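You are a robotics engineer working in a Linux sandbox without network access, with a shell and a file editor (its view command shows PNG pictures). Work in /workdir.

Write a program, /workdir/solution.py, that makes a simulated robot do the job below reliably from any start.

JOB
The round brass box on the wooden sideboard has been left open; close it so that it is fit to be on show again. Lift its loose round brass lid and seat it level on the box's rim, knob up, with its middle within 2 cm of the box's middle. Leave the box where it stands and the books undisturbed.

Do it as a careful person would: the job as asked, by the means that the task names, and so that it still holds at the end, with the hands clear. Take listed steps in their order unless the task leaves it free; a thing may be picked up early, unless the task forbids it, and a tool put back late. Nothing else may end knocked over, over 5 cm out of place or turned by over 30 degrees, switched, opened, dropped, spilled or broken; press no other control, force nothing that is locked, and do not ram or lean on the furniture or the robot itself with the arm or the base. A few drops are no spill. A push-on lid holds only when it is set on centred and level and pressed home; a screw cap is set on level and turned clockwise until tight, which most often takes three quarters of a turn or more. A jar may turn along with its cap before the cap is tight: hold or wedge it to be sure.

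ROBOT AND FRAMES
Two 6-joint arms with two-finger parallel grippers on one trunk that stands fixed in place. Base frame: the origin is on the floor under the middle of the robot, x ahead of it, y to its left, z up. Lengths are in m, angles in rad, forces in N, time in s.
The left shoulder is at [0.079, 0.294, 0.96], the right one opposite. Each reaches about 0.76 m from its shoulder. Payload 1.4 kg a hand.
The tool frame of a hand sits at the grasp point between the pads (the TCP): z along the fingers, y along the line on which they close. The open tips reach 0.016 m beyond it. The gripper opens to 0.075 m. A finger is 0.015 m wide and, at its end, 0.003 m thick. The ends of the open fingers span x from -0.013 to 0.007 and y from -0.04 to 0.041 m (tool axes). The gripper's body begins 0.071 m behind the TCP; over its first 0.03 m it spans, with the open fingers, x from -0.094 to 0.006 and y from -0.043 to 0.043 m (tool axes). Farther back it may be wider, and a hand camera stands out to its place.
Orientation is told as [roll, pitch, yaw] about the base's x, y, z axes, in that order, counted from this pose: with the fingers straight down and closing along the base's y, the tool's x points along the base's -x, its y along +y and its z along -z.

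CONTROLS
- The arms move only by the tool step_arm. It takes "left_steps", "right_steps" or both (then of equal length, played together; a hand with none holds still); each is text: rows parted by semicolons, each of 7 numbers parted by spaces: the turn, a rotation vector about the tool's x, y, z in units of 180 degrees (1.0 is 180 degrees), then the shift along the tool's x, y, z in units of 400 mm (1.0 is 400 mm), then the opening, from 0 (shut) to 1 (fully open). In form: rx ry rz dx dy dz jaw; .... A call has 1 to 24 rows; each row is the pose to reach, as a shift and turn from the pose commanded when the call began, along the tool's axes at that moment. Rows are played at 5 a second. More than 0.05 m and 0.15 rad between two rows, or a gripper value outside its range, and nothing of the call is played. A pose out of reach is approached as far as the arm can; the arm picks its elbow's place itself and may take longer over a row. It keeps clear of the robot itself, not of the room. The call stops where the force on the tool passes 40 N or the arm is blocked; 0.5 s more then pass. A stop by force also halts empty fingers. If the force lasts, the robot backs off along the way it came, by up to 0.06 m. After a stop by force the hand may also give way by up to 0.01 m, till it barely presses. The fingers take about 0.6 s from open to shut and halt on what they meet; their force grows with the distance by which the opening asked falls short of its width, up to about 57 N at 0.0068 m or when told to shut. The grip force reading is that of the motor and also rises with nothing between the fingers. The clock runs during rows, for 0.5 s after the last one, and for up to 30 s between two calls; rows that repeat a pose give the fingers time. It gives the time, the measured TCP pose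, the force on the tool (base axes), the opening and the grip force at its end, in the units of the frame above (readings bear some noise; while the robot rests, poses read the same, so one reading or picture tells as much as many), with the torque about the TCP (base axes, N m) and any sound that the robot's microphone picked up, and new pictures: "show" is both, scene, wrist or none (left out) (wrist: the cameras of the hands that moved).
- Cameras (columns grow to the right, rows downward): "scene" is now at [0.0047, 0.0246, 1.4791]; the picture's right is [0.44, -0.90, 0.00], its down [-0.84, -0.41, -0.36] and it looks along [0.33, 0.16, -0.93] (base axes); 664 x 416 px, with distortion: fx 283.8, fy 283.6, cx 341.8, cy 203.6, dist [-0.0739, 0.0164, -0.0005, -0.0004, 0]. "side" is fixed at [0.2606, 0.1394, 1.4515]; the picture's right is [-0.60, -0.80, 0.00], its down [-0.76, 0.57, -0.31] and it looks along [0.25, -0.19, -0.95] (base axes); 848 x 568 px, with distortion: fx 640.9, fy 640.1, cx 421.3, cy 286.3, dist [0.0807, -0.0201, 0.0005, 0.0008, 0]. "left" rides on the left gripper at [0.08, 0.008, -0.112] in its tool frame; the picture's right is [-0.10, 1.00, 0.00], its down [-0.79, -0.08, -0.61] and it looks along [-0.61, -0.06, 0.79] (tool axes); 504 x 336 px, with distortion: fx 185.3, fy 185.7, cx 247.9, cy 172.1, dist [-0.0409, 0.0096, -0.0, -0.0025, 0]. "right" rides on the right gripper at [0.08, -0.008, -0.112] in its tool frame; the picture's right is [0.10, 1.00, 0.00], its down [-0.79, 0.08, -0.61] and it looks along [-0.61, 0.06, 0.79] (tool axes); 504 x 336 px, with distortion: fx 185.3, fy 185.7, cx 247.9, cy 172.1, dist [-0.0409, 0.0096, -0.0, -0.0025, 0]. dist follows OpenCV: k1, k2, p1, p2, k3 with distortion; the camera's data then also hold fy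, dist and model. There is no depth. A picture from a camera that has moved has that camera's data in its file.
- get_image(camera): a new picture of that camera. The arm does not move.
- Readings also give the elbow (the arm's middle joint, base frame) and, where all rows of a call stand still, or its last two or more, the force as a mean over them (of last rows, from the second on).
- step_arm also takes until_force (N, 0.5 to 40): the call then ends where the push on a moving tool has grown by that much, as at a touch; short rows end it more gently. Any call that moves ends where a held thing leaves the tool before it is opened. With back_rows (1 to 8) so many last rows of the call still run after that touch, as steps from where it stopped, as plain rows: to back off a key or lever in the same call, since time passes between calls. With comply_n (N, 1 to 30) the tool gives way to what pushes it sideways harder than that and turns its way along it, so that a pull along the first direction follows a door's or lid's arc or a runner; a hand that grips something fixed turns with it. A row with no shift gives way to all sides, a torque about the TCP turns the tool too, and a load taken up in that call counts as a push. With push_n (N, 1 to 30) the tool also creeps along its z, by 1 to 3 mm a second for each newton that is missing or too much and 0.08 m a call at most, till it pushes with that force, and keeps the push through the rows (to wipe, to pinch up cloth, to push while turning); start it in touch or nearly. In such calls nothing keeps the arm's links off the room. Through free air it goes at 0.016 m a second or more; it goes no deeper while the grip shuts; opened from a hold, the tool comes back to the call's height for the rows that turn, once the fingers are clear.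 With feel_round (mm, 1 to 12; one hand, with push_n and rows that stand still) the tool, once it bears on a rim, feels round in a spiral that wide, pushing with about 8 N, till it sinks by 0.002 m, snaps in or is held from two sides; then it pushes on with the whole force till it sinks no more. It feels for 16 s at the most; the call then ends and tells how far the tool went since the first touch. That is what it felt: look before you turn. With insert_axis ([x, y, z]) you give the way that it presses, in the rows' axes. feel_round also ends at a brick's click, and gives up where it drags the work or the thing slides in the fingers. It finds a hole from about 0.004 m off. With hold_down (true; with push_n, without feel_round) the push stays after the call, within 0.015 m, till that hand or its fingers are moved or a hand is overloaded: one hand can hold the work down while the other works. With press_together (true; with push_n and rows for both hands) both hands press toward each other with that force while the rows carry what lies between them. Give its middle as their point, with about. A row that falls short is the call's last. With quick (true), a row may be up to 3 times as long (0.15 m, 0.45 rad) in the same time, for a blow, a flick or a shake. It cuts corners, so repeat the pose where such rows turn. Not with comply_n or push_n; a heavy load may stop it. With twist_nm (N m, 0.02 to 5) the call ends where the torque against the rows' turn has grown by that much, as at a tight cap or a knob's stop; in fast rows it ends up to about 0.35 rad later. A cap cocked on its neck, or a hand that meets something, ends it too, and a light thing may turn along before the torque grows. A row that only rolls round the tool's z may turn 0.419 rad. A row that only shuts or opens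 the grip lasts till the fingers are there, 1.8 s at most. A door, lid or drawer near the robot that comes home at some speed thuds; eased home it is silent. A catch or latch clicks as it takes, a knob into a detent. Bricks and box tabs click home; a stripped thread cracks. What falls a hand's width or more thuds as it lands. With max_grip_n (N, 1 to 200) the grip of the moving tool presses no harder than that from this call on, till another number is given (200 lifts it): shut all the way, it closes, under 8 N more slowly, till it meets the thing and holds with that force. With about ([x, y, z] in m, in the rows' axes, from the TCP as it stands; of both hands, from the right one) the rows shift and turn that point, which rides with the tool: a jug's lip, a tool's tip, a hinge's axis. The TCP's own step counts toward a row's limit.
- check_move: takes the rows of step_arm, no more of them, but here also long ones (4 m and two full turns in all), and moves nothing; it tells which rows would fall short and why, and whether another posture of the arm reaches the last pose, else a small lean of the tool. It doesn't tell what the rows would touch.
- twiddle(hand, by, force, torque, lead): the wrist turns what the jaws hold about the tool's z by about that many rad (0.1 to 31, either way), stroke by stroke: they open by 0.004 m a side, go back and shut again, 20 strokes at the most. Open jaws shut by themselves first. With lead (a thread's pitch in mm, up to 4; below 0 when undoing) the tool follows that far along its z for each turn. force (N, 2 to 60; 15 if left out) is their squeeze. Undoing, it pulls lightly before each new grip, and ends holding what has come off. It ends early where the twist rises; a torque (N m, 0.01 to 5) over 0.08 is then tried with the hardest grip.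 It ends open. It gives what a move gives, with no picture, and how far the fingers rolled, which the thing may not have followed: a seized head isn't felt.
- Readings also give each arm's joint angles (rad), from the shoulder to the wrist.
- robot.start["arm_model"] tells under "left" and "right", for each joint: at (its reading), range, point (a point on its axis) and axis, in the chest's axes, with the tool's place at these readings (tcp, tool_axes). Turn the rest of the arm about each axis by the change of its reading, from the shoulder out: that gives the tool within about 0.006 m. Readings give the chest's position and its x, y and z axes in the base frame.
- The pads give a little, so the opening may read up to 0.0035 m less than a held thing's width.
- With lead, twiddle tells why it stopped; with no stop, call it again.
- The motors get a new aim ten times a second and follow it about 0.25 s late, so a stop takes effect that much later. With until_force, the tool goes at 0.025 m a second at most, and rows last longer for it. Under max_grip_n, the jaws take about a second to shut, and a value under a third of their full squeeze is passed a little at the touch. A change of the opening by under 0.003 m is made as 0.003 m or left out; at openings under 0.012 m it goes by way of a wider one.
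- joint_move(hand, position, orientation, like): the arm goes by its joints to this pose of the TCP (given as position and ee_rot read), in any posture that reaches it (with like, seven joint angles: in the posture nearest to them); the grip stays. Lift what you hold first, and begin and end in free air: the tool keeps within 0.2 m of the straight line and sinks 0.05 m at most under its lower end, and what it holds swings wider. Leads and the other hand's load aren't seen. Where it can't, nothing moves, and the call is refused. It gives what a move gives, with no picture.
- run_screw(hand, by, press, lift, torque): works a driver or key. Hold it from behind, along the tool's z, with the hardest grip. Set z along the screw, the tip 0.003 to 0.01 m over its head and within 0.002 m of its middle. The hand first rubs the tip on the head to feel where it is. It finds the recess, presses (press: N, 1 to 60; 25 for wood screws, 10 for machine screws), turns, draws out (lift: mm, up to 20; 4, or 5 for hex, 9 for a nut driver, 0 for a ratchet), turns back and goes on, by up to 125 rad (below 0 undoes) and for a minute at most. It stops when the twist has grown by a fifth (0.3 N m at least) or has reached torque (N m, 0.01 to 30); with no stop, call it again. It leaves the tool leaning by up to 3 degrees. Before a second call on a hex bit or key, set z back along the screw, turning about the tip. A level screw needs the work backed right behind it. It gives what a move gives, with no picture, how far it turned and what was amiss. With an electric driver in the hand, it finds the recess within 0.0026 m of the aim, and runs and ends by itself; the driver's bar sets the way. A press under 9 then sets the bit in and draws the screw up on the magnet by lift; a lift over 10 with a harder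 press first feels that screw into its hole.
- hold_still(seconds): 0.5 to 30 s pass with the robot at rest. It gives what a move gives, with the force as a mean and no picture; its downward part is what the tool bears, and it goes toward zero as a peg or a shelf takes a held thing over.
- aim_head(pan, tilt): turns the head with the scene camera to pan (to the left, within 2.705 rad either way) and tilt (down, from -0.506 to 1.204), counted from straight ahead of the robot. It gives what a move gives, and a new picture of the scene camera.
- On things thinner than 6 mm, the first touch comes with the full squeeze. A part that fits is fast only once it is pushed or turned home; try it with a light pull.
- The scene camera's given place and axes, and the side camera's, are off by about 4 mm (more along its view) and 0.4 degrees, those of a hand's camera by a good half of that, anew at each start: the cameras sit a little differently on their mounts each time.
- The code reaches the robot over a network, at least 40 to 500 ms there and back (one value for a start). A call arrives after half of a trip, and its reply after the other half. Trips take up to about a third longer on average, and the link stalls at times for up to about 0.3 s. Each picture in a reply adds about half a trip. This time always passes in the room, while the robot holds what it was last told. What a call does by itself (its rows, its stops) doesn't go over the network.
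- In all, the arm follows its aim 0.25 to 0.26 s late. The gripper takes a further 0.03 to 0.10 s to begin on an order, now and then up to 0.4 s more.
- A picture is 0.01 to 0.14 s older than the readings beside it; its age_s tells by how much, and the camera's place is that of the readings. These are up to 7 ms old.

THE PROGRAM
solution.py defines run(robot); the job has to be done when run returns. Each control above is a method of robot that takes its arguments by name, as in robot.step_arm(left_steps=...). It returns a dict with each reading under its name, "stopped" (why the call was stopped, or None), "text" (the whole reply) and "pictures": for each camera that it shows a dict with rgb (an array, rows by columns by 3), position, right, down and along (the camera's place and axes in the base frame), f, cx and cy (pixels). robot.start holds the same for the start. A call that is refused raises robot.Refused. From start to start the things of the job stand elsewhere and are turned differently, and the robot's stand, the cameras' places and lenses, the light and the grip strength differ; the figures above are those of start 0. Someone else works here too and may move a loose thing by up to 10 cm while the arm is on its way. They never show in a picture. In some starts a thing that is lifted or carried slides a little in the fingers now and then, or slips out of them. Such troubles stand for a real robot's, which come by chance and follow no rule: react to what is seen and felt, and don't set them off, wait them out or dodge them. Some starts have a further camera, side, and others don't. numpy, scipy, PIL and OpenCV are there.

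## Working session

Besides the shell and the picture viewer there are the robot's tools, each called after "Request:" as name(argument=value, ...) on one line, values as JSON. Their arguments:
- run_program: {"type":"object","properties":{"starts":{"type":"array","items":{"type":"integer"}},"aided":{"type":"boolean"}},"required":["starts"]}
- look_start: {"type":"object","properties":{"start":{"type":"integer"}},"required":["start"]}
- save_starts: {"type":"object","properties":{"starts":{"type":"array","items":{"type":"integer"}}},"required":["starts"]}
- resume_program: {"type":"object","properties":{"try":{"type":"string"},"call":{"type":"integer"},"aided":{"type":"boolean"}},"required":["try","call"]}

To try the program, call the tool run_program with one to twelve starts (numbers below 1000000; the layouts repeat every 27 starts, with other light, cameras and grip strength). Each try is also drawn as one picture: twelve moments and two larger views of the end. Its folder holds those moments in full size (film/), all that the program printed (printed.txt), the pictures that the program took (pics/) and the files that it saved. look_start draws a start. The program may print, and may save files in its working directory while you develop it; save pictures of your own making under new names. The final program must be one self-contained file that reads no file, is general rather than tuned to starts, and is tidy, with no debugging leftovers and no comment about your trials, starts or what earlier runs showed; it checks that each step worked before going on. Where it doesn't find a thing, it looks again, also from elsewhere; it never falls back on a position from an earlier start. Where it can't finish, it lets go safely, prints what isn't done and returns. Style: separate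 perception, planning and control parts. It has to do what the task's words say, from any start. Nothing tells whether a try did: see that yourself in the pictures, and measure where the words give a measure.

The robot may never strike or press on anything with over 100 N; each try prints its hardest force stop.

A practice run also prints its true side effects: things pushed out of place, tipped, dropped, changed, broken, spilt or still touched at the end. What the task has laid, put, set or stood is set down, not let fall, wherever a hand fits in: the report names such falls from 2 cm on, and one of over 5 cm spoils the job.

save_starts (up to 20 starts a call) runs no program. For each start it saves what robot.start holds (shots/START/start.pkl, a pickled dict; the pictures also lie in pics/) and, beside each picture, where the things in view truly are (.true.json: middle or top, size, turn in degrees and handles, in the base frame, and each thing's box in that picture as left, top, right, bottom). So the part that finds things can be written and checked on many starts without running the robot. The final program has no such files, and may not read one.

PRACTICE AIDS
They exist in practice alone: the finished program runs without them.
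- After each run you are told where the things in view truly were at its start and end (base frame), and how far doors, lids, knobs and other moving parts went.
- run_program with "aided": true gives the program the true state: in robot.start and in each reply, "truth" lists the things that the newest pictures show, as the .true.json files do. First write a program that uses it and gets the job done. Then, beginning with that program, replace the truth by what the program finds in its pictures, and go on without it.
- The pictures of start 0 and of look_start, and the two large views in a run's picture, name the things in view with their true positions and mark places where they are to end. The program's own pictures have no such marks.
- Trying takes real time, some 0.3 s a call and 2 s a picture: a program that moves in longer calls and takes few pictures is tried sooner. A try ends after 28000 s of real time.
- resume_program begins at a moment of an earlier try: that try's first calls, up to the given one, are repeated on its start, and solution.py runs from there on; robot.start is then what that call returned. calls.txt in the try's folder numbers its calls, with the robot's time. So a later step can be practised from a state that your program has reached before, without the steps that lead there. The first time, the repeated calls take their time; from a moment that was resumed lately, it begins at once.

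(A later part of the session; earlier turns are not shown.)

View /workdir/m.png

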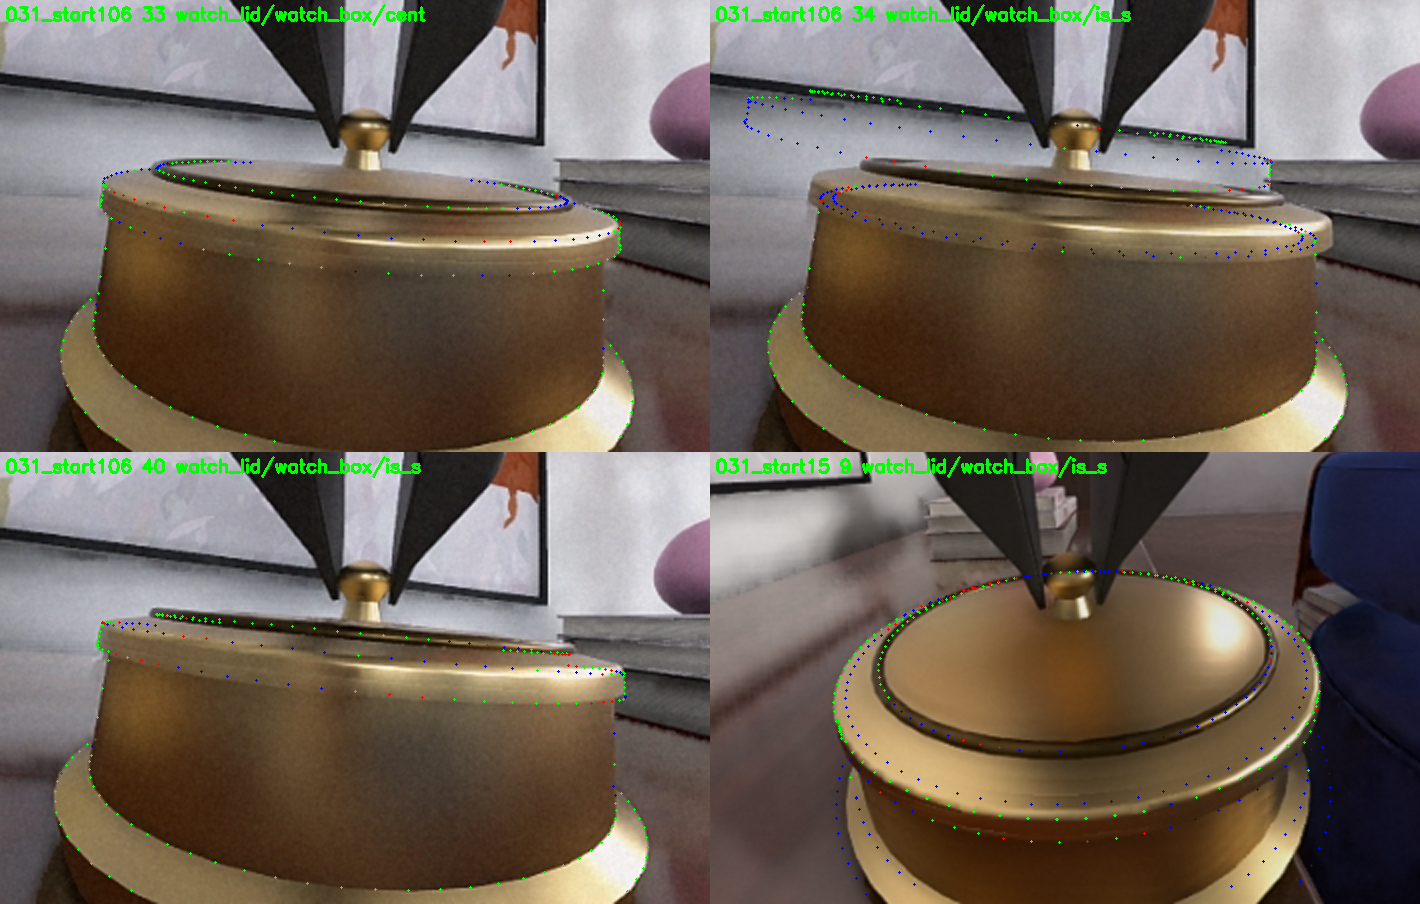

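```bash
cd /workdir/dev; cat build.sh; wc -l p_*.py; cat p_head.py p_vis.py
```

```text
#!/bin/bash
# build.sh final | dbg [settings]
cd /workdir
cat dev/p_head.py dev/p_vis.py dev/p_plan.py dev/p_ctl.py dev/p_job.py > solution.py
if [ "$1" = dbg ]; then { cat dev/p_dbg.py; echo "USE_TRUTH=False"; echo "$2"; } >> solution.py; fi
python -c "import ast;ast.parse(open('solution.py').read())"
  165 p_ctl.py
   76 p_dbg.py
   87 p_head.py
  232 p_job.py
  263 p_plan.py
  368 p_vis.py
 1191 total
"""Closes the round brass box on the sideboard with its loose lid.

The head camera finds the lid, the box and the books. A hand takes the lid by its knob,
leaning outward as far as the reach calls for, and centres it over the box with its own
camera. Where no single hand reaches both, the lid is first set down between the two arms.
"""
from dataclasses import dataclass, replace

import cv2
import numpy as np
from scipy.spatial.transform import Rotation

# ----------------------------------------------------------------------------- geometry

UP = np.array([0.0, 0.0, 1.0])
FINGERS_DOWN = np.diag([-1.0, 1.0, -1.0])


def unit(vectors):
    return vectors / np.linalg.norm(vectors, axis=-1, keepdims=True)


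def turn(rotation_vector):
    return cv2.Rodrigues(np.asarray(rotation_vector, float))[0]


def turn_of(matrix):
    return Rotation.from_matrix(matrix).as_rotvec()


def turn_between(one, other):
    """The smallest rotation vector that takes one direction to the other."""
    cross = np.cross(one, other)
    return cross * np.arctan2(np.linalg.norm(cross), one @ other) / max(np.linalg.norm(cross), 1e-9)


@dataclass(frozen=True)
class Frame:
    """Where a hand's TCP is and how it is turned."""
    position: np.ndarray
    rotation: np.ndarray

    def shifted(self, shift):
        return Frame(self.position + shift, self.rotation)

    def turned(self, rotation_vector, about):
        rotation = turn(rotation_vector)
        return Frame(about + rotation @ (self.position - about), rotation @ self.rotation)

    def drawn_back(self, back, up):
        return self.shifted(up * UP - back * self.rotation[:, 2])

    def toward(self, other, share):
        return Frame(self.position + share * (other.position - self.position),
                     self.rotation @ turn(share * turn_of(self.rotation.T @ other.rotation)))

    def place_of(self, point_in_tool):
        return self.position + self.rotation @ point_in_tool


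def axis_of(pose):
    """A round thing's pose is [x, y, z of the middle of its foot, slope of its axis along x, along y]."""
    return unit(np.concatenate([pose[..., 3:], np.ones_like(pose[..., :1])], axis=-1))


def pose_of(foot, axis=UP):
    return np.r_[foot, axis[:2] / axis[2]]


def along_axis(pose, height):
    return pose[:3] + height * axis_of(pose)


def carried_along(pose, before, after):
    """The pose of a thing that rides with a hand from one frame to another."""
    rotation = after.rotation @ before.rotation.T
    return pose_of(after.position + rotation @ (pose[:3] - before.position), rotation @ axis_of(pose))


def flat_distance(one, other):
    return np.linalg.norm(one[..., :2] - other[..., :2], axis=-1)


class Setback(Exception):
    """A step did not work; the job goes on from a fresh look."""


# ----------------------------------------------------------------------------- perception

TABLE_HEIGHT = 0.56
BOOKS_HEIGHT = 0.11
DISC_RADIUS = 0.085
PLUG_RADIUS = 0.072
PLUG_DEPTH = 0.005
KNOB_HEIGHT = 0.0333
KNOB_WIDTH = 0.020
RIM_HEIGHT = 0.045
BEAD_WIDTH = 0.0028
DARKER_OUTSIDE, DARK_LINE, BRIGHTER_OUTSIDE = -1, 0, 1
WALL_WEIGHT = 3.0
SHARP = 0.6            # px of blur for the finest edges
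CELL = 0.004           # of a picture laid out on a level plane
TRUNK_SHADOW = 0.23    # nearer than this the trunk hides the sideboard from the head


@dataclass(frozen=True)
class Shape:
    """A turned brass thing, measured from the middle of its foot."""
    circles: tuple    # radius, height, look and weight of the circles that show on it
    wall: tuple       # radius, bottom and top of the cylinder whose two sides show against the background
    solids: tuple     # the same of cylinders that hide what is behind them
    middle: float     # the height at which it looks most like a flat disc


LID = Shape(circles=((0.0702, 0.0143, DARK_LINE, 1.0),           # the bead
                     (0.0830, 0.0106, DARKER_OUTSIDE, 0.4),      # the edge's upper corner
                     (0.0830, 0.0050, DARKER_OUTSIDE, 0.6)),     # and its lower one
            wall=(0.0828, 0.005, 0.0106),
            solids=((PLUG_RADIUS, 0.0, PLUG_DEPTH), (0.083, PLUG_DEPTH, 0.0106),
                    (0.069, 0.0106, 0.014), (0.045, 0.014, 0.0165)),
            middle=0.012)
BOX = Shape(circles=((0.080, RIM_HEIGHT, DARKER_OUTSIDE, 1.0),   # the rim, outside
                     (0.077, RIM_HEIGHT, BRIGHTER_OUTSIDE, 0.6),  # and inside
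                     (0.086, 0.012, DARKER_OUTSIDE, 0.7),        # the flange's edge
                     (0.080, 0.016, BRIGHTER_OUTSIDE, 0.6)),     # where the wall meets it
            wall=(0.080, 0.016, RIM_HEIGHT),
            solids=((0.0798, 0.0, RIM_HEIGHT),),
            middle=0.025)


def yellowness(colours):
    return colours[..., :2].min(axis=-1) - colours[..., 2]


class View:
    """A picture with the camera that took it."""

    def __init__(self, picture):
        self.origin = np.array(picture["position"], float)
        u, _, vt = np.linalg.svd(np.array([picture["right"], picture["down"], picture["along"]]))
        self.axes = u @ vt
        self.focal = np.array([picture["f"], picture.get("fy", picture["f"])])
        self.centre = np.array([picture["cx"], picture["cy"]])
        self.dist = np.array(picture.get("dist", np.zeros(5)), float)
        self.rgb = np.asarray(picture["rgb"], np.float32)
        self.size = np.array(self.rgb.shape[1::-1])
        self._blurred = {}

    def blurred(self, blur):
        """The picture's brightness and yellowness."""
        if blur not in self._blurred:
            self._blurred[blur] = np.dstack([cv2.GaussianBlur(self.rgb[..., :2].mean(axis=2), (0, 0), blur),
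                                             cv2.GaussianBlur(yellowness(self.rgb), (0, 0), max(blur, 1.0))])
        return self._blurred[blur]

    def project(self, points):
        local = (points - self.origin) @ self.axes.T
        depth = np.maximum(local[..., 2], 1e-3)
        x, y = np.clip(local[..., 0] / depth, -3, 3), np.clip(local[..., 1] / depth, -3, 3)
        k1, k2, p1, p2, k3 = self.dist
        r2 = np.minimum(x * x + y * y, 3.5)
        gain = 1 + r2 * (k1 + r2 * (k2 + r2 * k3))
        return np.stack([x * gain + 2 * p1 * x * y + p2 * (r2 + 2 * x * x),
                         y * gain + p1 * (r2 + 2 * y * y) + 2 * p2 * x * y], -1) * self.focal + self.centre

    def inside(self, pixels, margin=0.0):
        return np.all((pixels >= margin) & (pixels <= self.size - 1 - margin), axis=-1)

    @staticmethod
    def sample(image, pixels):
        pixels = pixels.astype(np.float32)
        return cv2.remap(image, pixels[..., 0], pixels[..., 1], cv2.INTER_LINEAR, borderMode=cv2.BORDER_REPLICATE)


def axes_of(pose):
    axis = axis_of(pose)
    first = unit(np.cross([0.0, 1.0, 0.0], axis))
    return np.stack([first, np.cross(axis, first), axis], axis=-2)


def placed(points, pose):
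    """Points given in a thing's own axes, with the thing at one pose or at each of many."""
    return pose[..., None, :3] + points @ axes_of(pose)


def circle_points(radius, height, angles):
    return np.stack(np.broadcast_arrays(radius * np.cos(angles), radius * np.sin(angles), height), axis=-1)


def hidden(view, points, shape, pose, margin=-0.0003):
    """Which points the shape hides from the camera."""
    axis = axis_of(pose)
    start, ray = points - pose[:3], view.origin - points
    height, climb = start @ axis, ray @ axis
    flat_start, flat_ray = start - np.outer(height, axis), ray - np.outer(climb, axis)
    climb = np.where(np.abs(climb) < 1e-6, 1e-6, climb)
    nearest = -np.sum(flat_start * flat_ray, 1) / np.maximum(np.sum(flat_ray ** 2, 1), 1e-9)
    result = np.zeros(len(points), bool)
    for radius, bottom, top in shape.solids:
        ends = np.sort([(bottom - margin - height) / climb, (top + margin - height) / climb], axis=0)
        enter, leave = np.maximum(ends[0], 0), np.minimum(ends[1], 1)
        closest = flat_start + flat_ray * np.clip(nearest, enter, leave)[:, None]
        result |= (enter < leave) & (np.linalg.norm(closest, axis=1) < radius + margin)
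    return result


def circle_marks(shape, count):
    """Points round a shape's circles: place, step to the next one, look and weight."""
    radius, height, look, weight = np.repeat(np.array(shape.circles), count, axis=0).T
    angles = np.arange(len(radius)) * 2 * np.pi / count
    steps = circle_points(radius * 2 * np.pi / count, 0.0, angles + np.pi / 2)
    return circle_points(radius, height, angles), steps, look, weight


def wall_marks(shape, camera, count):
    """The same for the two lines along which a camera, placed in the shape's axes, grazes its wall."""
    radius, bottom, top = shape.wall
    side = np.repeat([1.0, -1.0], count)
    heights = bottom + (top - bottom) * np.tile(np.arange(count) + 0.5, 2) / count
    angles = np.arctan2(camera[1], camera[0]) + side * np.arccos(radius / max(np.hypot(*camera[:2]), radius))
    steps = np.outer(side, UP) * (top - bottom) / count
    look, weight = np.full(2 * count, DARKER_OUTSIDE), np.full(2 * count, WALL_WEIGHT)
    return circle_points(radius, heights, angles), steps, look, weight


class Outline:
    """The points on a shape's edges that a camera can see, with the shape at about a given pose."""

    def __init__(self, view, shape, pose, cover, count):
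        camera = axes_of(pose) @ (view.origin - pose[:3])
        marks = circle_marks(shape, count), wall_marks(shape, camera, count // 20)
        points, steps, look, weight = map(np.concatenate, zip(*marks))
        places = placed(points, pose)
        seen = view.inside(view.project(places), 4) & ~hidden(view, places, shape, pose)
        if cover is not None:
            seen &= ~hidden(view, places, LID, cover, margin=0.0006)
        self.view, self.points, self.look = view, points[seen], look[seen]
        self.neighbours = self.points + 0.1 * steps[seen]
        spacing = np.sqrt(np.linalg.norm(view.project(placed(self.neighbours, pose)) - self.pixels(pose), axis=1))
        self.weight = weight[seen] * spacing * len(spacing) / max(spacing.sum(), 1e-9)
        self.bead_width = BEAD_WIDTH * view.focal[0] / ((places[seen] - view.origin) @ view.axes[2])

    def pixels(self, pose):
        return self.view.project(placed(self.points, pose))

    def pixels_and_normals(self, pose):
        pixels = self.pixels(pose)
        tangents = self.view.project(placed(self.neighbours, pose)) - pixels
        return pixels, unit(tangents[..., ::-1] * [-1, 1] + 1e-9)

    def response(self, pixels, normals, blur):
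        """How strongly these pixels show each point's kind of edge: in grey levels, and as a contrast."""
        image = self.view.blurred(blur)
        line = self.look == DARK_LINE
        gap = np.where(line, self.bead_width / 2 + 2 * blur, 1.3 * blur)

        def shades(offset):
            return np.moveaxis(self.view.sample(image, pixels + normals * offset[:, None]), -1, 0)

        (inner, inner_yellow), (outer, outer_yellow) = shades(-gap), shades(gap)
        core = sum(shades(share * self.bead_width)[0] for share in (-1 / 3, 0, 1 / 3)) / 3
        darker = np.minimum(inner, outer)
        step = np.maximum(self.look * (outer - inner), 2 * self.look * (outer_yellow - inner_yellow) - 4)
        return (np.where(line, (inner + outer) / 2 - core, step),
                np.where(line, (darker - core) / (core + 30), step / (darker + 30)))

    def scores(self, poses, blur):
        contrast = self.response(*self.pixels_and_normals(poses), blur)[1]
        return np.tanh(np.maximum(contrast, -0.03) / 0.2) @ self.weight / max(self.weight.sum(), 5.0)

    def edges(self, pose, reach):
        """For each point the best edge across the circle within reach: its pixel, its normal and its worth."""
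        pixels, normals = self.pixels_and_normals(pose)
        steps = np.arange(-reach, reach + 0.25, 0.5)[:, None]
        strength, contrast = self.response(pixels + normals * steps[..., None], normals, SHARP)
        before, at, after = strength[:-2], strength[1:-1], strength[2:]
        peaks = (at >= before) & (at > after) & (contrast[1:-1] > 0.05)
        best = np.argmax(peaks * at * np.exp(-0.5 * (steps[1:-1] / reach) ** 2), axis=0), np.arange(len(pixels))
        offsets = steps[1:-1] + 0.25 * peaks * (after - before) / np.maximum(2 * at - before - after, 1e-6)
        worth = peaks * self.weight * np.clip(contrast[1:-1] / 0.25, 0, 1)
        return pixels + normals * offsets[best][:, None], normals, worth[best]


def fit(view, shape, pose, guess, spread, cover):
    """Draws a pose onto the picture's edges; also tells which share of the outline then lies on one."""
    stiffness = np.linalg.inv(spread.T @ spread)
    nudges = 1e-5 * np.vstack([np.zeros(5), np.eye(5)])
    for reach in (5, 3, 2, 2):
        outline = Outline(view, shape, pose, cover, 96)
        if len(outline.points) < 20:
            return pose, 0.0
        edges, normals, worth = outline.edges(pose, reach)
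        for tolerance in (reach / 2, reach / 3, reach / 4):
            misses = np.sum((outline.pixels(pose + nudges) - edges) * normals, axis=-1)
            slope = (misses[1:] - misses[0]) / 1e-5
            weight = worth / (1 + (misses[0] / tolerance) ** 2) ** 2
            pose = pose - np.linalg.solve((slope * weight) @ slope.T + stiffness,
                                          slope @ (weight * misses[0]) + stiffness @ (pose - guess))
    return pose, np.average((np.abs(misses[0]) < 0.9) & (worth > 0), weights=outline.weight)


def spread_of(flat, upright, slope, pivot=0.0):
    """The ways in which a pose may be off, a row each: it shifts, and it leans about a point at some height."""
    spread = np.diag([flat, flat, upright, slope, slope])
    spread[[3, 4], [0, 1]] = -pivot * slope
    return spread


def locate(view, shape, guess, spread, cover=None):
    """The pose near a guess at which a shape best matches the picture, and its share of matched outline."""
    def strain(poses):
        return np.sum(((poses - guess) @ np.linalg.inv(spread)) ** 2, axis=-1)

    random = np.random.default_rng(0)
    outline = Outline(view, shape, guess, cover, 40)
    if len(outline.points) < 8:
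        return guess, 0.0
    poses = guess[None]
    for share, blur in ((1.0, 3.0), (0.4, 2.0), (0.2, 1.4), (0.1, 1.0)):
        poses = np.repeat(poses, 1600 // len(poses), axis=0) + share * random.standard_normal((1600, 5)) @ spread
        poses = poses[np.argsort(0.003 * strain(poses) - outline.scores(poses, blur))[:40]]
    return max((fit(view, shape, pose, guess, spread, cover) for pose in (guess, *poses[[0, 3, 12]])),
               key=lambda match: match[1] - 0.003 * strain(match[0]))


def from_above(view, height):
    """The picture laid out on a level plane in front of the robot: places and their colours."""
    x, y = np.meshgrid(np.arange(0.12, 1.0, CELL), np.arange(-0.6, 0.7, CELL), indexing="ij")
    places = np.stack([x, y, np.full_like(x, height)], -1)
    pixels = view.project(places)
    return places, view.sample(view.rgb, pixels) * view.inside(pixels)[..., None]


def ring_mean(image, inner, outer):
    steps = np.arange(-round(outer / CELL), round(outer / CELL) + 1) * CELL
    radius = np.hypot(*np.meshgrid(steps, steps))
    kernel = ((radius >= inner) & (radius <= outer)).astype(np.float32)
    return cv2.filter2D(image, -1, kernel / kernel.sum())


def brass_discs(view, height, count=4):
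    """Middles of the patches that look most like a brass disc of the right size, best first."""
    places, colours = from_above(view, height)
    yellow = np.clip(yellowness(colours), 0, None).astype(np.float32)
    score = ring_mean(yellow, 0.0, DISC_RADIUS - 0.005) - ring_mean(yellow, DISC_RADIUS + 0.005, DISC_RADIUS + 0.03)
    peaks = (score == cv2.dilate(score, np.ones((15, 15)))) & (score > 0.4 * score.max())
    return places[peaks][np.argsort(-score[peaks])[:count]]


def find_books(view, lid, box):
    """Flat places near the lid that are taken by pale things: the books, and the wall behind."""
    places, colours = from_above(view, TABLE_HEIGHT + BOOKS_HEIGHT / 2)
    colours = cv2.GaussianBlur(colours, (0, 0), 1)
    from_lid, from_box = (np.linalg.norm(places[..., :2] - pose[:2], axis=2) for pose in (lid, box))
    darkest = colours.min(axis=2)
    white = np.median(colours[darkest > np.percentile(darkest, 88)], axis=0)
    colours = colours * white.min() / white
    wood = np.median(darkest[np.abs(np.minimum(from_lid, from_box) - 0.15) < 0.04])
    pale = (colours.min(axis=2) - 2 * np.ptp(colours, axis=2) > 1.1 * wood) & (darkest > 1.25 * wood)
    pale &= (from_lid < 0.45) & (places[..., 0] > TRUNK_SHADOW)
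    pale = cv2.morphologyEx(pale.astype(np.uint8), cv2.MORPH_OPEN, np.ones((3, 3)))
    pale = cv2.morphologyEx(pale, cv2.MORPH_CLOSE, cv2.getStructuringElement(cv2.MORPH_ELLIPSE, (15, 15)))
    _, labels, stats, _ = cv2.connectedComponentsWithStats(pale)
    large = (pale > 0) & (stats[labels, cv2.CC_STAT_AREA] * CELL ** 2 > 0.004)
    return places[::2, ::2, :2][large[::2, ::2]]


def overlaps(lid, box):
    return flat_distance(lid, box) < 2 * DISC_RADIUS - 0.005


def leaning_on(box, place):
    """The pose of a lid that rests on the box's rim and on the sideboard, its middle above a place."""
    slope = RIM_HEIGHT / max(flat_distance(place, box), DISC_RADIUS)
    return np.r_[place[:2], box[2] + 0.8 * DISC_RADIUS * slope, slope * unit(place[:2] - box[:2])]


def search(view, known_box):
    """The likeliest lid and box in a wide view. A box that was seen before may be under the lid by now."""
    def matches(shape, guesses, spread, least):
        found = (locate(view, shape, guess, spread) for guess in guesses)
        return [(pose, match) for pose, match in found if match > least]

    def level_at(shape, height):
        return [pose_of(middle - shape.middle * UP) for middle in brass_discs(view, height + shape.middle)]

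    on_rim = level_at(LID, TABLE_HEIGHT + RIM_HEIGHT)
    leaning = [leaning_on(known_box, pose) for pose in on_rim if known_box is not None and overlaps(pose, known_box)]
    lids = matches(LID, level_at(LID, TABLE_HEIGHT) + on_rim + leaning, spread_of(0.008, 0.005, 0.05), 0.55)
    boxes = matches(BOX, level_at(BOX, TABLE_HEIGHT), spread_of(0.008, 0.002, 0.01), 0.45)
    pairs = [(one + other, lid, box) for lid, one in lids for box, other in boxes if not overlaps(lid, box)]
    if known_box is not None:
        pairs += [(match + 0.5, lid, known_box) for lid, match in lids if overlaps(lid, known_box)]
    return max(pairs, key=lambda pair: pair[0])[1:] if pairs else None


def best_match(matches, least):
    pose, match = max(matches, key=lambda match: match[1])
    return pose if match > least else None


def find_near(view, shape, guess):
    """A thing in a hand's picture from above, when the arm's readings may still be off by some centimetres."""
    guesses = guess + 0.022 * np.vstack([np.zeros(5), np.eye(5)[:3], -np.eye(5)[:3]])
    pose = best_match((locate(view, shape, start, spread_of(0.014, 0.014, 0.08)) for start in guesses), 0.5)
    return None if pose is None else locate(view, shape, pose, spread_of(0.004, 0.004, 0.04))[0]


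def find_under(view, box, lid):
    """The box under its lid. Little of it shows, so its height and lean are kept about as they were seen before."""
    return best_match([locate(view, BOX, box, spread_of(0.008, 0.002, 0.006), lid)], 0.45)


def track_lid(view, guess):
    """The lid where it is expected, unless it matches clearly better a little way off."""
    near = locate(view, LID, guess, spread_of(0.004, 0.004, 0.05, KNOB_HEIGHT))
    pose, match = locate(view, LID, guess, spread_of(0.012, 0.012, 0.12, KNOB_HEIGHT))
    return best_match((near, (pose, match - 0.1)), 0.4)


def track_box(view, guess, lid):
    spreads = spread_of(0.008, 0.006, 0.02), spread_of(0.016, 0.006, 0.02)
    return best_match((locate(view, BOX, guess, spread, lid) for spread in spreads), 0.4)


def seat_of(box, depth=PLUG_DEPTH):
    """The pose of a level lid with its plug so deep in the box."""
    return pose_of(along_axis(box, RIM_HEIGHT - depth), axis_of(box))


def overhang(lid, ground):
    """How far the low side of a slanting lid's plug hangs below its middle."""
    return PLUG_RADIUS * np.linalg.norm(np.cross(axis_of(lid), axis_of(ground)))


def heights_above(lid, target):
    """How far the lowest and the highest point of the plug's edge are above a target."""
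    middle = (lid[:3] - target[:3]) @ axis_of(target)
    return middle - overhang(lid, target), middle + overhang(lid, target)


def off_centre(lid, target):
    return np.linalg.norm(np.cross(lid[:3] - target[:3], axis_of(target)))


def drops_in(lid, box):
    """Whether a lid that has touched down is in the box, or is in with one side and will follow with the other."""
    low, high = heights_above(lid, seat_of(box))
    return low < 0.55 * PLUG_DEPTH and (high < 0.55 * PLUG_DEPTH or off_centre(lid, box) < 0.003)


def sits_home(lid, box):
    """Whether the plug is in the box all round. One that rides on the rim is up by its depth on that side."""
    low, high = heights_above(lid, seat_of(box))
    return off_centre(lid, box) < 0.007 and high < 0.4 * PLUG_DEPTH and high - low < 0.7 * PLUG_DEPTH
```

```bash
cd /workdir/dev; cat p_job.py p_dbg.py
```

```text
# ----------------------------------------------------------------------------- the job

HEAD_AIMS = ((0.15, 1.05), (0.45, 1.2), (-0.2, 1.1), (0.15, 0.8))
MOST_ROUNDS = 12


def needed(finding, complaint):
    if finding is None:
        raise Setback(complaint)
    return finding


class Carrier:
    """What one hand does with the lid, guided by its own camera."""

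    def __init__(self, arm):
        self.arm, self.chain = arm, arm.chain
        self.scene = None
        self.bias = np.zeros(5)    # by how much this hand sees things elsewhere than the head does
        self.taken_at = None
        self.seen_from = None

    def adopt(self, scene):
        self.scene = scene.shifted(self.bias)

    def correct(self, shift):
        self.scene, self.bias = self.scene.shifted(shift), self.bias + shift

    def look_down_on(self, pose):
        self.arm.travel(lookout(self.chain, pose), self.scene)
        return self.arm.look()

    def inspect(self):
        """Sees for itself where box and lid are. Tells whether the box is closed."""
        view = self.look_down_on(self.scene.box)
        if overlaps(self.scene.lid, self.scene.box):
            lid = needed(find_near(view, LID, self.scene.lid), "the lid is not on the box")
            if not self.bias.any():
                self.correct(lid - self.scene.lid)
            box = needed(find_under(view, self.scene.box, lid), "the box is not under the lid")
        else:
            box = needed(find_near(view, BOX, self.scene.box), "the box is not where it was seen")
            self.correct(box - self.scene.box)
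            view = self.look_down_on(self.scene.lid)
            lid = needed(find_near(view, LID, self.scene.lid), "the lid is not where it was seen")
        self.scene = Scene(lid, box, self.scene.books)
        return sits_home(lid, box)

    def aim_at_knob(self, hold):
        """The frame for gripping, by a fresh look."""
        lid = track_lid(self.arm.look(), self.scene.lid)
        if lid is None or flat_distance(lid, self.scene.lid) > 0.025:
            raise Setback("the lid has moved")
        self.scene = self.scene.with_lid(lid)
        return hold.frame(self.chain, lid)

    def take(self, hold):
        """Closes in on the knob, looking again on the way, and grips it."""
        self.arm.opening = READY_OPENING
        self.arm.travel(hold.frame(self.chain, self.scene.lid).drawn_back(0.025, 0.06), self.scene)
        self.arm.glide(self.aim_at_knob(hold).drawn_back(0.025, 0.015), step=0.008)
        frame = self.aim_at_knob(hold)
        for leeway in (0.0025, 0.004, 0.005, 0.005):
            self.arm.glide(frame, step=0.008)
            frame = self.aim_at_knob(hold)
            gap = (frame.position - self.arm.frame.position) @ frame.rotation
            if abs(gap[2]) < leeway and np.linalg.norm(gap[:2]) < 0.006:
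                break
        else:
            raise Setback("the fingers do not get to the knob")
        self.arm.nudge(frame)
        self.taken_at = self.seen_from = self.arm.frame
        self.arm.grip()
        if not self.arm.loaded:
            raise Setback("the fingers missed the knob")

    def watch_lid(self):
        """Sees how the lid hangs in the fingers now."""
        view = self.arm.look()
        expected = carried_along(self.scene.lid, self.seen_from, self.arm.frame)
        lid = needed(track_lid(view, expected) if self.arm.has_knob() else None, "the lid has slipped")
        self.scene, self.seen_from = self.scene.with_lid(lid), self.arm.frame
        return view

    def hover_frame(self, target, hold, height):
        """The frame from which sinking by the shoulder brings the lid to a target."""
        ground = self.scene.ground_under(target)
        landing = landing_frame(self.chain, self.seen_from, self.scene.lid, target, ground, hold.swing)
        return self.chain.above(landing, height)

    def carry(self, target, hold):
        self.arm.glide(self.arm.frame.shifted(CLEARANCE * UP))
        self.watch_lid()
        hover = self.hover_frame(target, hold, CLEARANCE)
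        self.arm.glide(*carry_path(self.arm.frame, self.scene.lid, hover, self.scene.box))

    def put_aside(self, spot, hold):
        self.carry(spot, hold)
        self.watch_lid()
        self.arm.set_down(min(heights_above(self.scene.lid, spot)))
        self.let_go()

    def watch_box(self):
        """Sees the lid in the fingers and the box under it, in one picture."""
        view = self.watch_lid()
        return needed(track_box(view, self.scene.box, self.scene.lid), "the box is not under the lid")

    def centre(self, hold):
        """Corrects by sight until sinking will bring the lid into the box. Tells how far it has to sink."""
        mouth = mouth_of(self.watch_box())
        for leeway in np.linspace(0.0013, 0.0037, 9):
            self.arm.glide(self.hover_frame(mouth, hold, 0.012), step=0.005)
            mouth = mouth_of(self.watch_box())
            gap = min(heights_above(self.scene.lid, mouth))
            entering = carried_along(self.scene.lid, *self.chain.sinking(self.arm.joints, gap))
            if off_centre(entering, mouth) < leeway:
                return gap + PLUG_DEPTH
        raise Setback("the lid does not come over the box's middle")

    def is_seen_to_miss(self):
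        """Whether the lid has come down on the rim. A picture that doesn't tell leaves that to the last inspection."""
        try:
            box = self.watch_box()
        except Setback:
            return False
        return not drops_in(self.scene.lid, box)

    def seat(self, hold):
        self.carry(mouth_of(self.scene.box), hold)
        for _ in range(3):
            self.arm.set_down(self.centre(hold))
            if not self.is_seen_to_miss():
                break
        self.scene = self.scene.with_lid(seat_of(self.scene.box))
        self.let_go()

    def let_go(self):
        self.arm.release()
        self.arm.glide(self.arm.frame.drawn_back(0.012, 0.012), self.arm.frame.drawn_back(0.025, 0.08))

    def put_back(self):
        lifted = self.arm.frame.shifted(CLEARANCE * UP)
        rise = max(lifted.position[2] - self.taken_at.position[2], CLEARANCE)
        self.arm.glide(lifted, self.taken_at.shifted(rise * UP), self.chain.above(self.taken_at, CLEARANCE))
        self.arm.set_down(CLEARANCE)

    def withdraw(self):
        """Parks the hand, whatever it was doing. A lid that it still holds goes back where it was taken."""
        if self.arm.parked:
            return
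        if self.arm.loaded and self.arm.has_knob():
            self.put_back()
        if self.arm.opening < READY_OPENING:
            self.let_go()
        if self.scene:
            self.arm.glide(overhead(self.arm.frame, self.scene), step=0.025)
        self.arm.park()


class Job:
    def __init__(self, robot):
        self.robot = robot
        self.hands = {side: Carrier(Arm(robot, side)) for side in ("left", "right")}
        self.box = None

    def withdraw(self, but=None):
        for side, hand in self.hands.items():
            if side != but:
                hand.withdraw()

    def wide_views(self):
        """Pictures of the sideboard: by the head, turned this way and that, then by each of the other cameras."""
        for pan, tilt in HEAD_AIMS:
            yield View(self.robot.aim_head(pan=pan, tilt=tilt)["pictures"]["scene"])
        for camera in ("side", "left", "right"):
            if camera in self.robot.start["pictures"]:
                yield View(self.robot.get_image(camera=camera)["pictures"][camera])

    def survey(self):
        """Finds lid, box and books, the hands out of the way."""
        self.withdraw()
        for view in self.wide_views():
            found = search(view, self.box)
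            if found:
                lid, self.box = found
                return Scene(lid, self.box, find_books(view, lid, self.box))
        raise Setback("the lid or the box is not to be seen")

    def plan(self):
        return plan_move({side: hand.chain for side, hand in self.hands.items()},
                         {side: hand.scene for side, hand in self.hands.items()})

    def work_a_round(self):
        """Looks, plans and carries the lid once. Tells whether the box is closed then."""
        scene = self.survey()
        for hand in self.hands.values():
            hand.adopt(scene)
        unseen = list(self.hands)
        move = self.plan()
        while unseen and (move is None or move.side in unseen):
            side = unseen.pop(unseen.index(move.side) if move else 0)
            self.withdraw(but=side)
            if self.hands[side].inspect():
                return True
            move = self.plan()
        hand = self.hands[needed(move, "no hand can both take the lid and bring it to the box").side]
        self.withdraw(but=move.side)
        hand.take(move.take)
        if move.spot is not None:
            hand.put_aside(move.spot, move.leave)
            return False
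        hand.seat(move.leave)
        return hand.inspect()

    def attempt(self, step):
        try:
            return step()
        except (Setback, self.robot.Refused) as trouble:
            print(f"Setback: {trouble}.")
            return False

    def run(self):
        closed = any(self.attempt(self.work_a_round) for _ in range(MOST_ROUNDS))
        self.attempt(self.withdraw)
        return closed


def run(robot):
    if Job(robot).run():
        print("The box is closed.")
    else:
        print("Not done: the lid is not seated on the box.")

# ---- practice only
import pickle
np.set_printoptions(linewidth=200,suppress=True,precision=1)
LOG=[];TRUTH={};SHOTS=[]
def say(*a): LOG.append(' '.join(str(x) for x in a))
class Spy:
    def __init__(s,robot): s._r=robot;s.start=robot.start;s.Refused=robot.Refused;s.last=robot.start;s.rec(robot.start)
    def rec(s,r):
        for t in r.get('truth',[]) or []: TRUTH[t['name']]=t
    def __getattr__(s,n):
        f=getattr(s._r,n)
        def g(**k):
            r=f(**k);s.rec(r);s.last=r;return r
        return g
_follow=Arm._follow
def follow(self,path,in_free_air=True):
    q0=self.joints
    try: _follow(self,path,in_free_air)
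    finally:
        f=self.chain.forward(path[-1])[0];g=self.chain.forward(self.joints)[0];o=self.chain.outward(f.position);e=g.position-f.position
        say('  %s t%.0f n%d err rad/lat/z'%(self.side[0],self.robot.last.get('time',0),len(path)),np.array([e@o,e@np.cross(UP,o),e[2]])*1e3,'dq',((path[-1]-q0)*1e3).round().astype(int),'eq',((self.joints-path[-1])*1e3).round().astype(int),'droop',(self.droop*1e3).round().astype(int),'el %.2f'%self.joints[2],'w',self.width)
Arm._follow=follow
def dump():
    open('log.txt','w').write('\n'.join(LOG)+'\n');pickle.dump(SHOTS,open('shots.pkl','wb'))
def tfoot(n):
    t=TRUTH[n];return np.r_[t['centre'][:2],t['centre'][2]-(0.0205 if 'lid' in n else 0.0225)]
CTX={}
_look=Arm.look
def look(self):
    r=self.robot.get_image(camera=self.side)
    import inspect as I
    tag='/'.join(f.function for f in I.stack()[1:4] if f.function not in('run','wrapped'))
    SHOTS.append(dict(tag=tag,side=self.side,pic=r['pictures'][self.side],lid=TRUTH.get('brass lid'),box=TRUTH.get('round brass box'),hand=(self.frame.position,self.frame.rotation),joints=self.joints,width=self.width,fits=[]))
    CTX['arm']=self
    say('LOOK',len(SHOTS)-1,tag,'lean %.1f/%.2f'%(np.degrees(np.arccos(-self.frame.rotation[2,2])),self.joints[2]))
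    if TRUTH: say('   true lid',tfoot('brass lid')*1e3,'tilt',TRUTH['brass lid']['tilt'],'box',tfoot('round brass box')*1e3,'off',(tfoot('brass lid')-tfoot('round brass box'))*1e3-[0,0,40])
    return View(r['pictures'][self.side])
Arm.look=look
_fn,_tl,_tb=find_near,track_lid,track_box
def report(name,guess,p,extra):
    SHOTS[-1]['fits'].append((name,guess,p,extra));name0=name
    if p is None: say('   %s NOT FOUND'%name,'m%.2f'%CTX['m'])
    else: say('   %s'%name[-3:],'m%.2f'%CTX['m'],p[:3]*1e3,'slope',np.degrees(p[3:]),'from guess',(p-guess)[:3]*1e3,*(('err',(p[:3]-tfoot(name))*1e3) if TRUTH else ()))
def rel(lid,p):
    if p is not None and lid is not None: say('   REL',(lid[:3]-along_axis(p,0.04))*1e3,'slant',np.degrees(lid[3:]-p[3:]))
def find_near(view,shape,guess):
    p=_fn(view,shape,guess);report('brass lid' if shape is LID else 'round brass box',guess,p,None);return p
_fu=find_under
def find_under(view,guess,lid):
    p=_fu(view,guess,lid);report('round brass box',guess,p,lid);rel(lid,p);return p
_di=drops_in
def drops_in(lid,box):
    r=_di(lid,box);say('TOUCH',r,np.array([*heights_above(lid,seat_of(box)),off_centre(lid,box)])*1e3);return r
def track_lid(view,guess):
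    p=_tl(view,guess);report('brass lid',guess,p,None);return p
def track_box(view,guess,lid):
    p=_tb(view,guess,lid);report('round brass box',guess,p,lid);rel(lid,p);return p
_plan=plan_move
def plan_move(chains,scenes):
    m=_plan(chains,scenes)
    if m is None: say('PLAN none');return m
    scene=scenes[m.side];say('PLAN %s take %.0f/%.0f/%.0f leave %.0f/%.0f/%.0f'%(m.side,*np.degrees([m.take.lean,m.take.swing]),m.take.lack*1e3,*np.degrees([m.leave.lean,m.leave.swing]),m.leave.lack*1e3),'' if m.spot is None else m.spot[:2]*1e3,'lid',scene.lid[:3]*1e3,'box',scene.box[:3]*1e3);return m
_sl=search
def search(view,box):
    p=_sl(view,box);say('SURVEY',*(('none',) if p is None else ('lid',p[0][:3]*1e3,np.degrees(p[0][3:]),'box',p[1][:3]*1e3)),*(('true lid',tfoot('brass lid')*1e3,TRUTH['brass lid']['tilt']) if TRUTH else ()));return p
_bm=best_match
def best_match(ms,least):
    ms=list(ms);CTX['m']=max([m[1] for m in ms],default=0);return _bm(ms,least)
_print=print
def print(*a): say('PRINT',*a);_print(*a)
if 'run' in globals():
    _run=run
    def run(robot):
        try: _run(Spy(robot))
        finally: dump()
```

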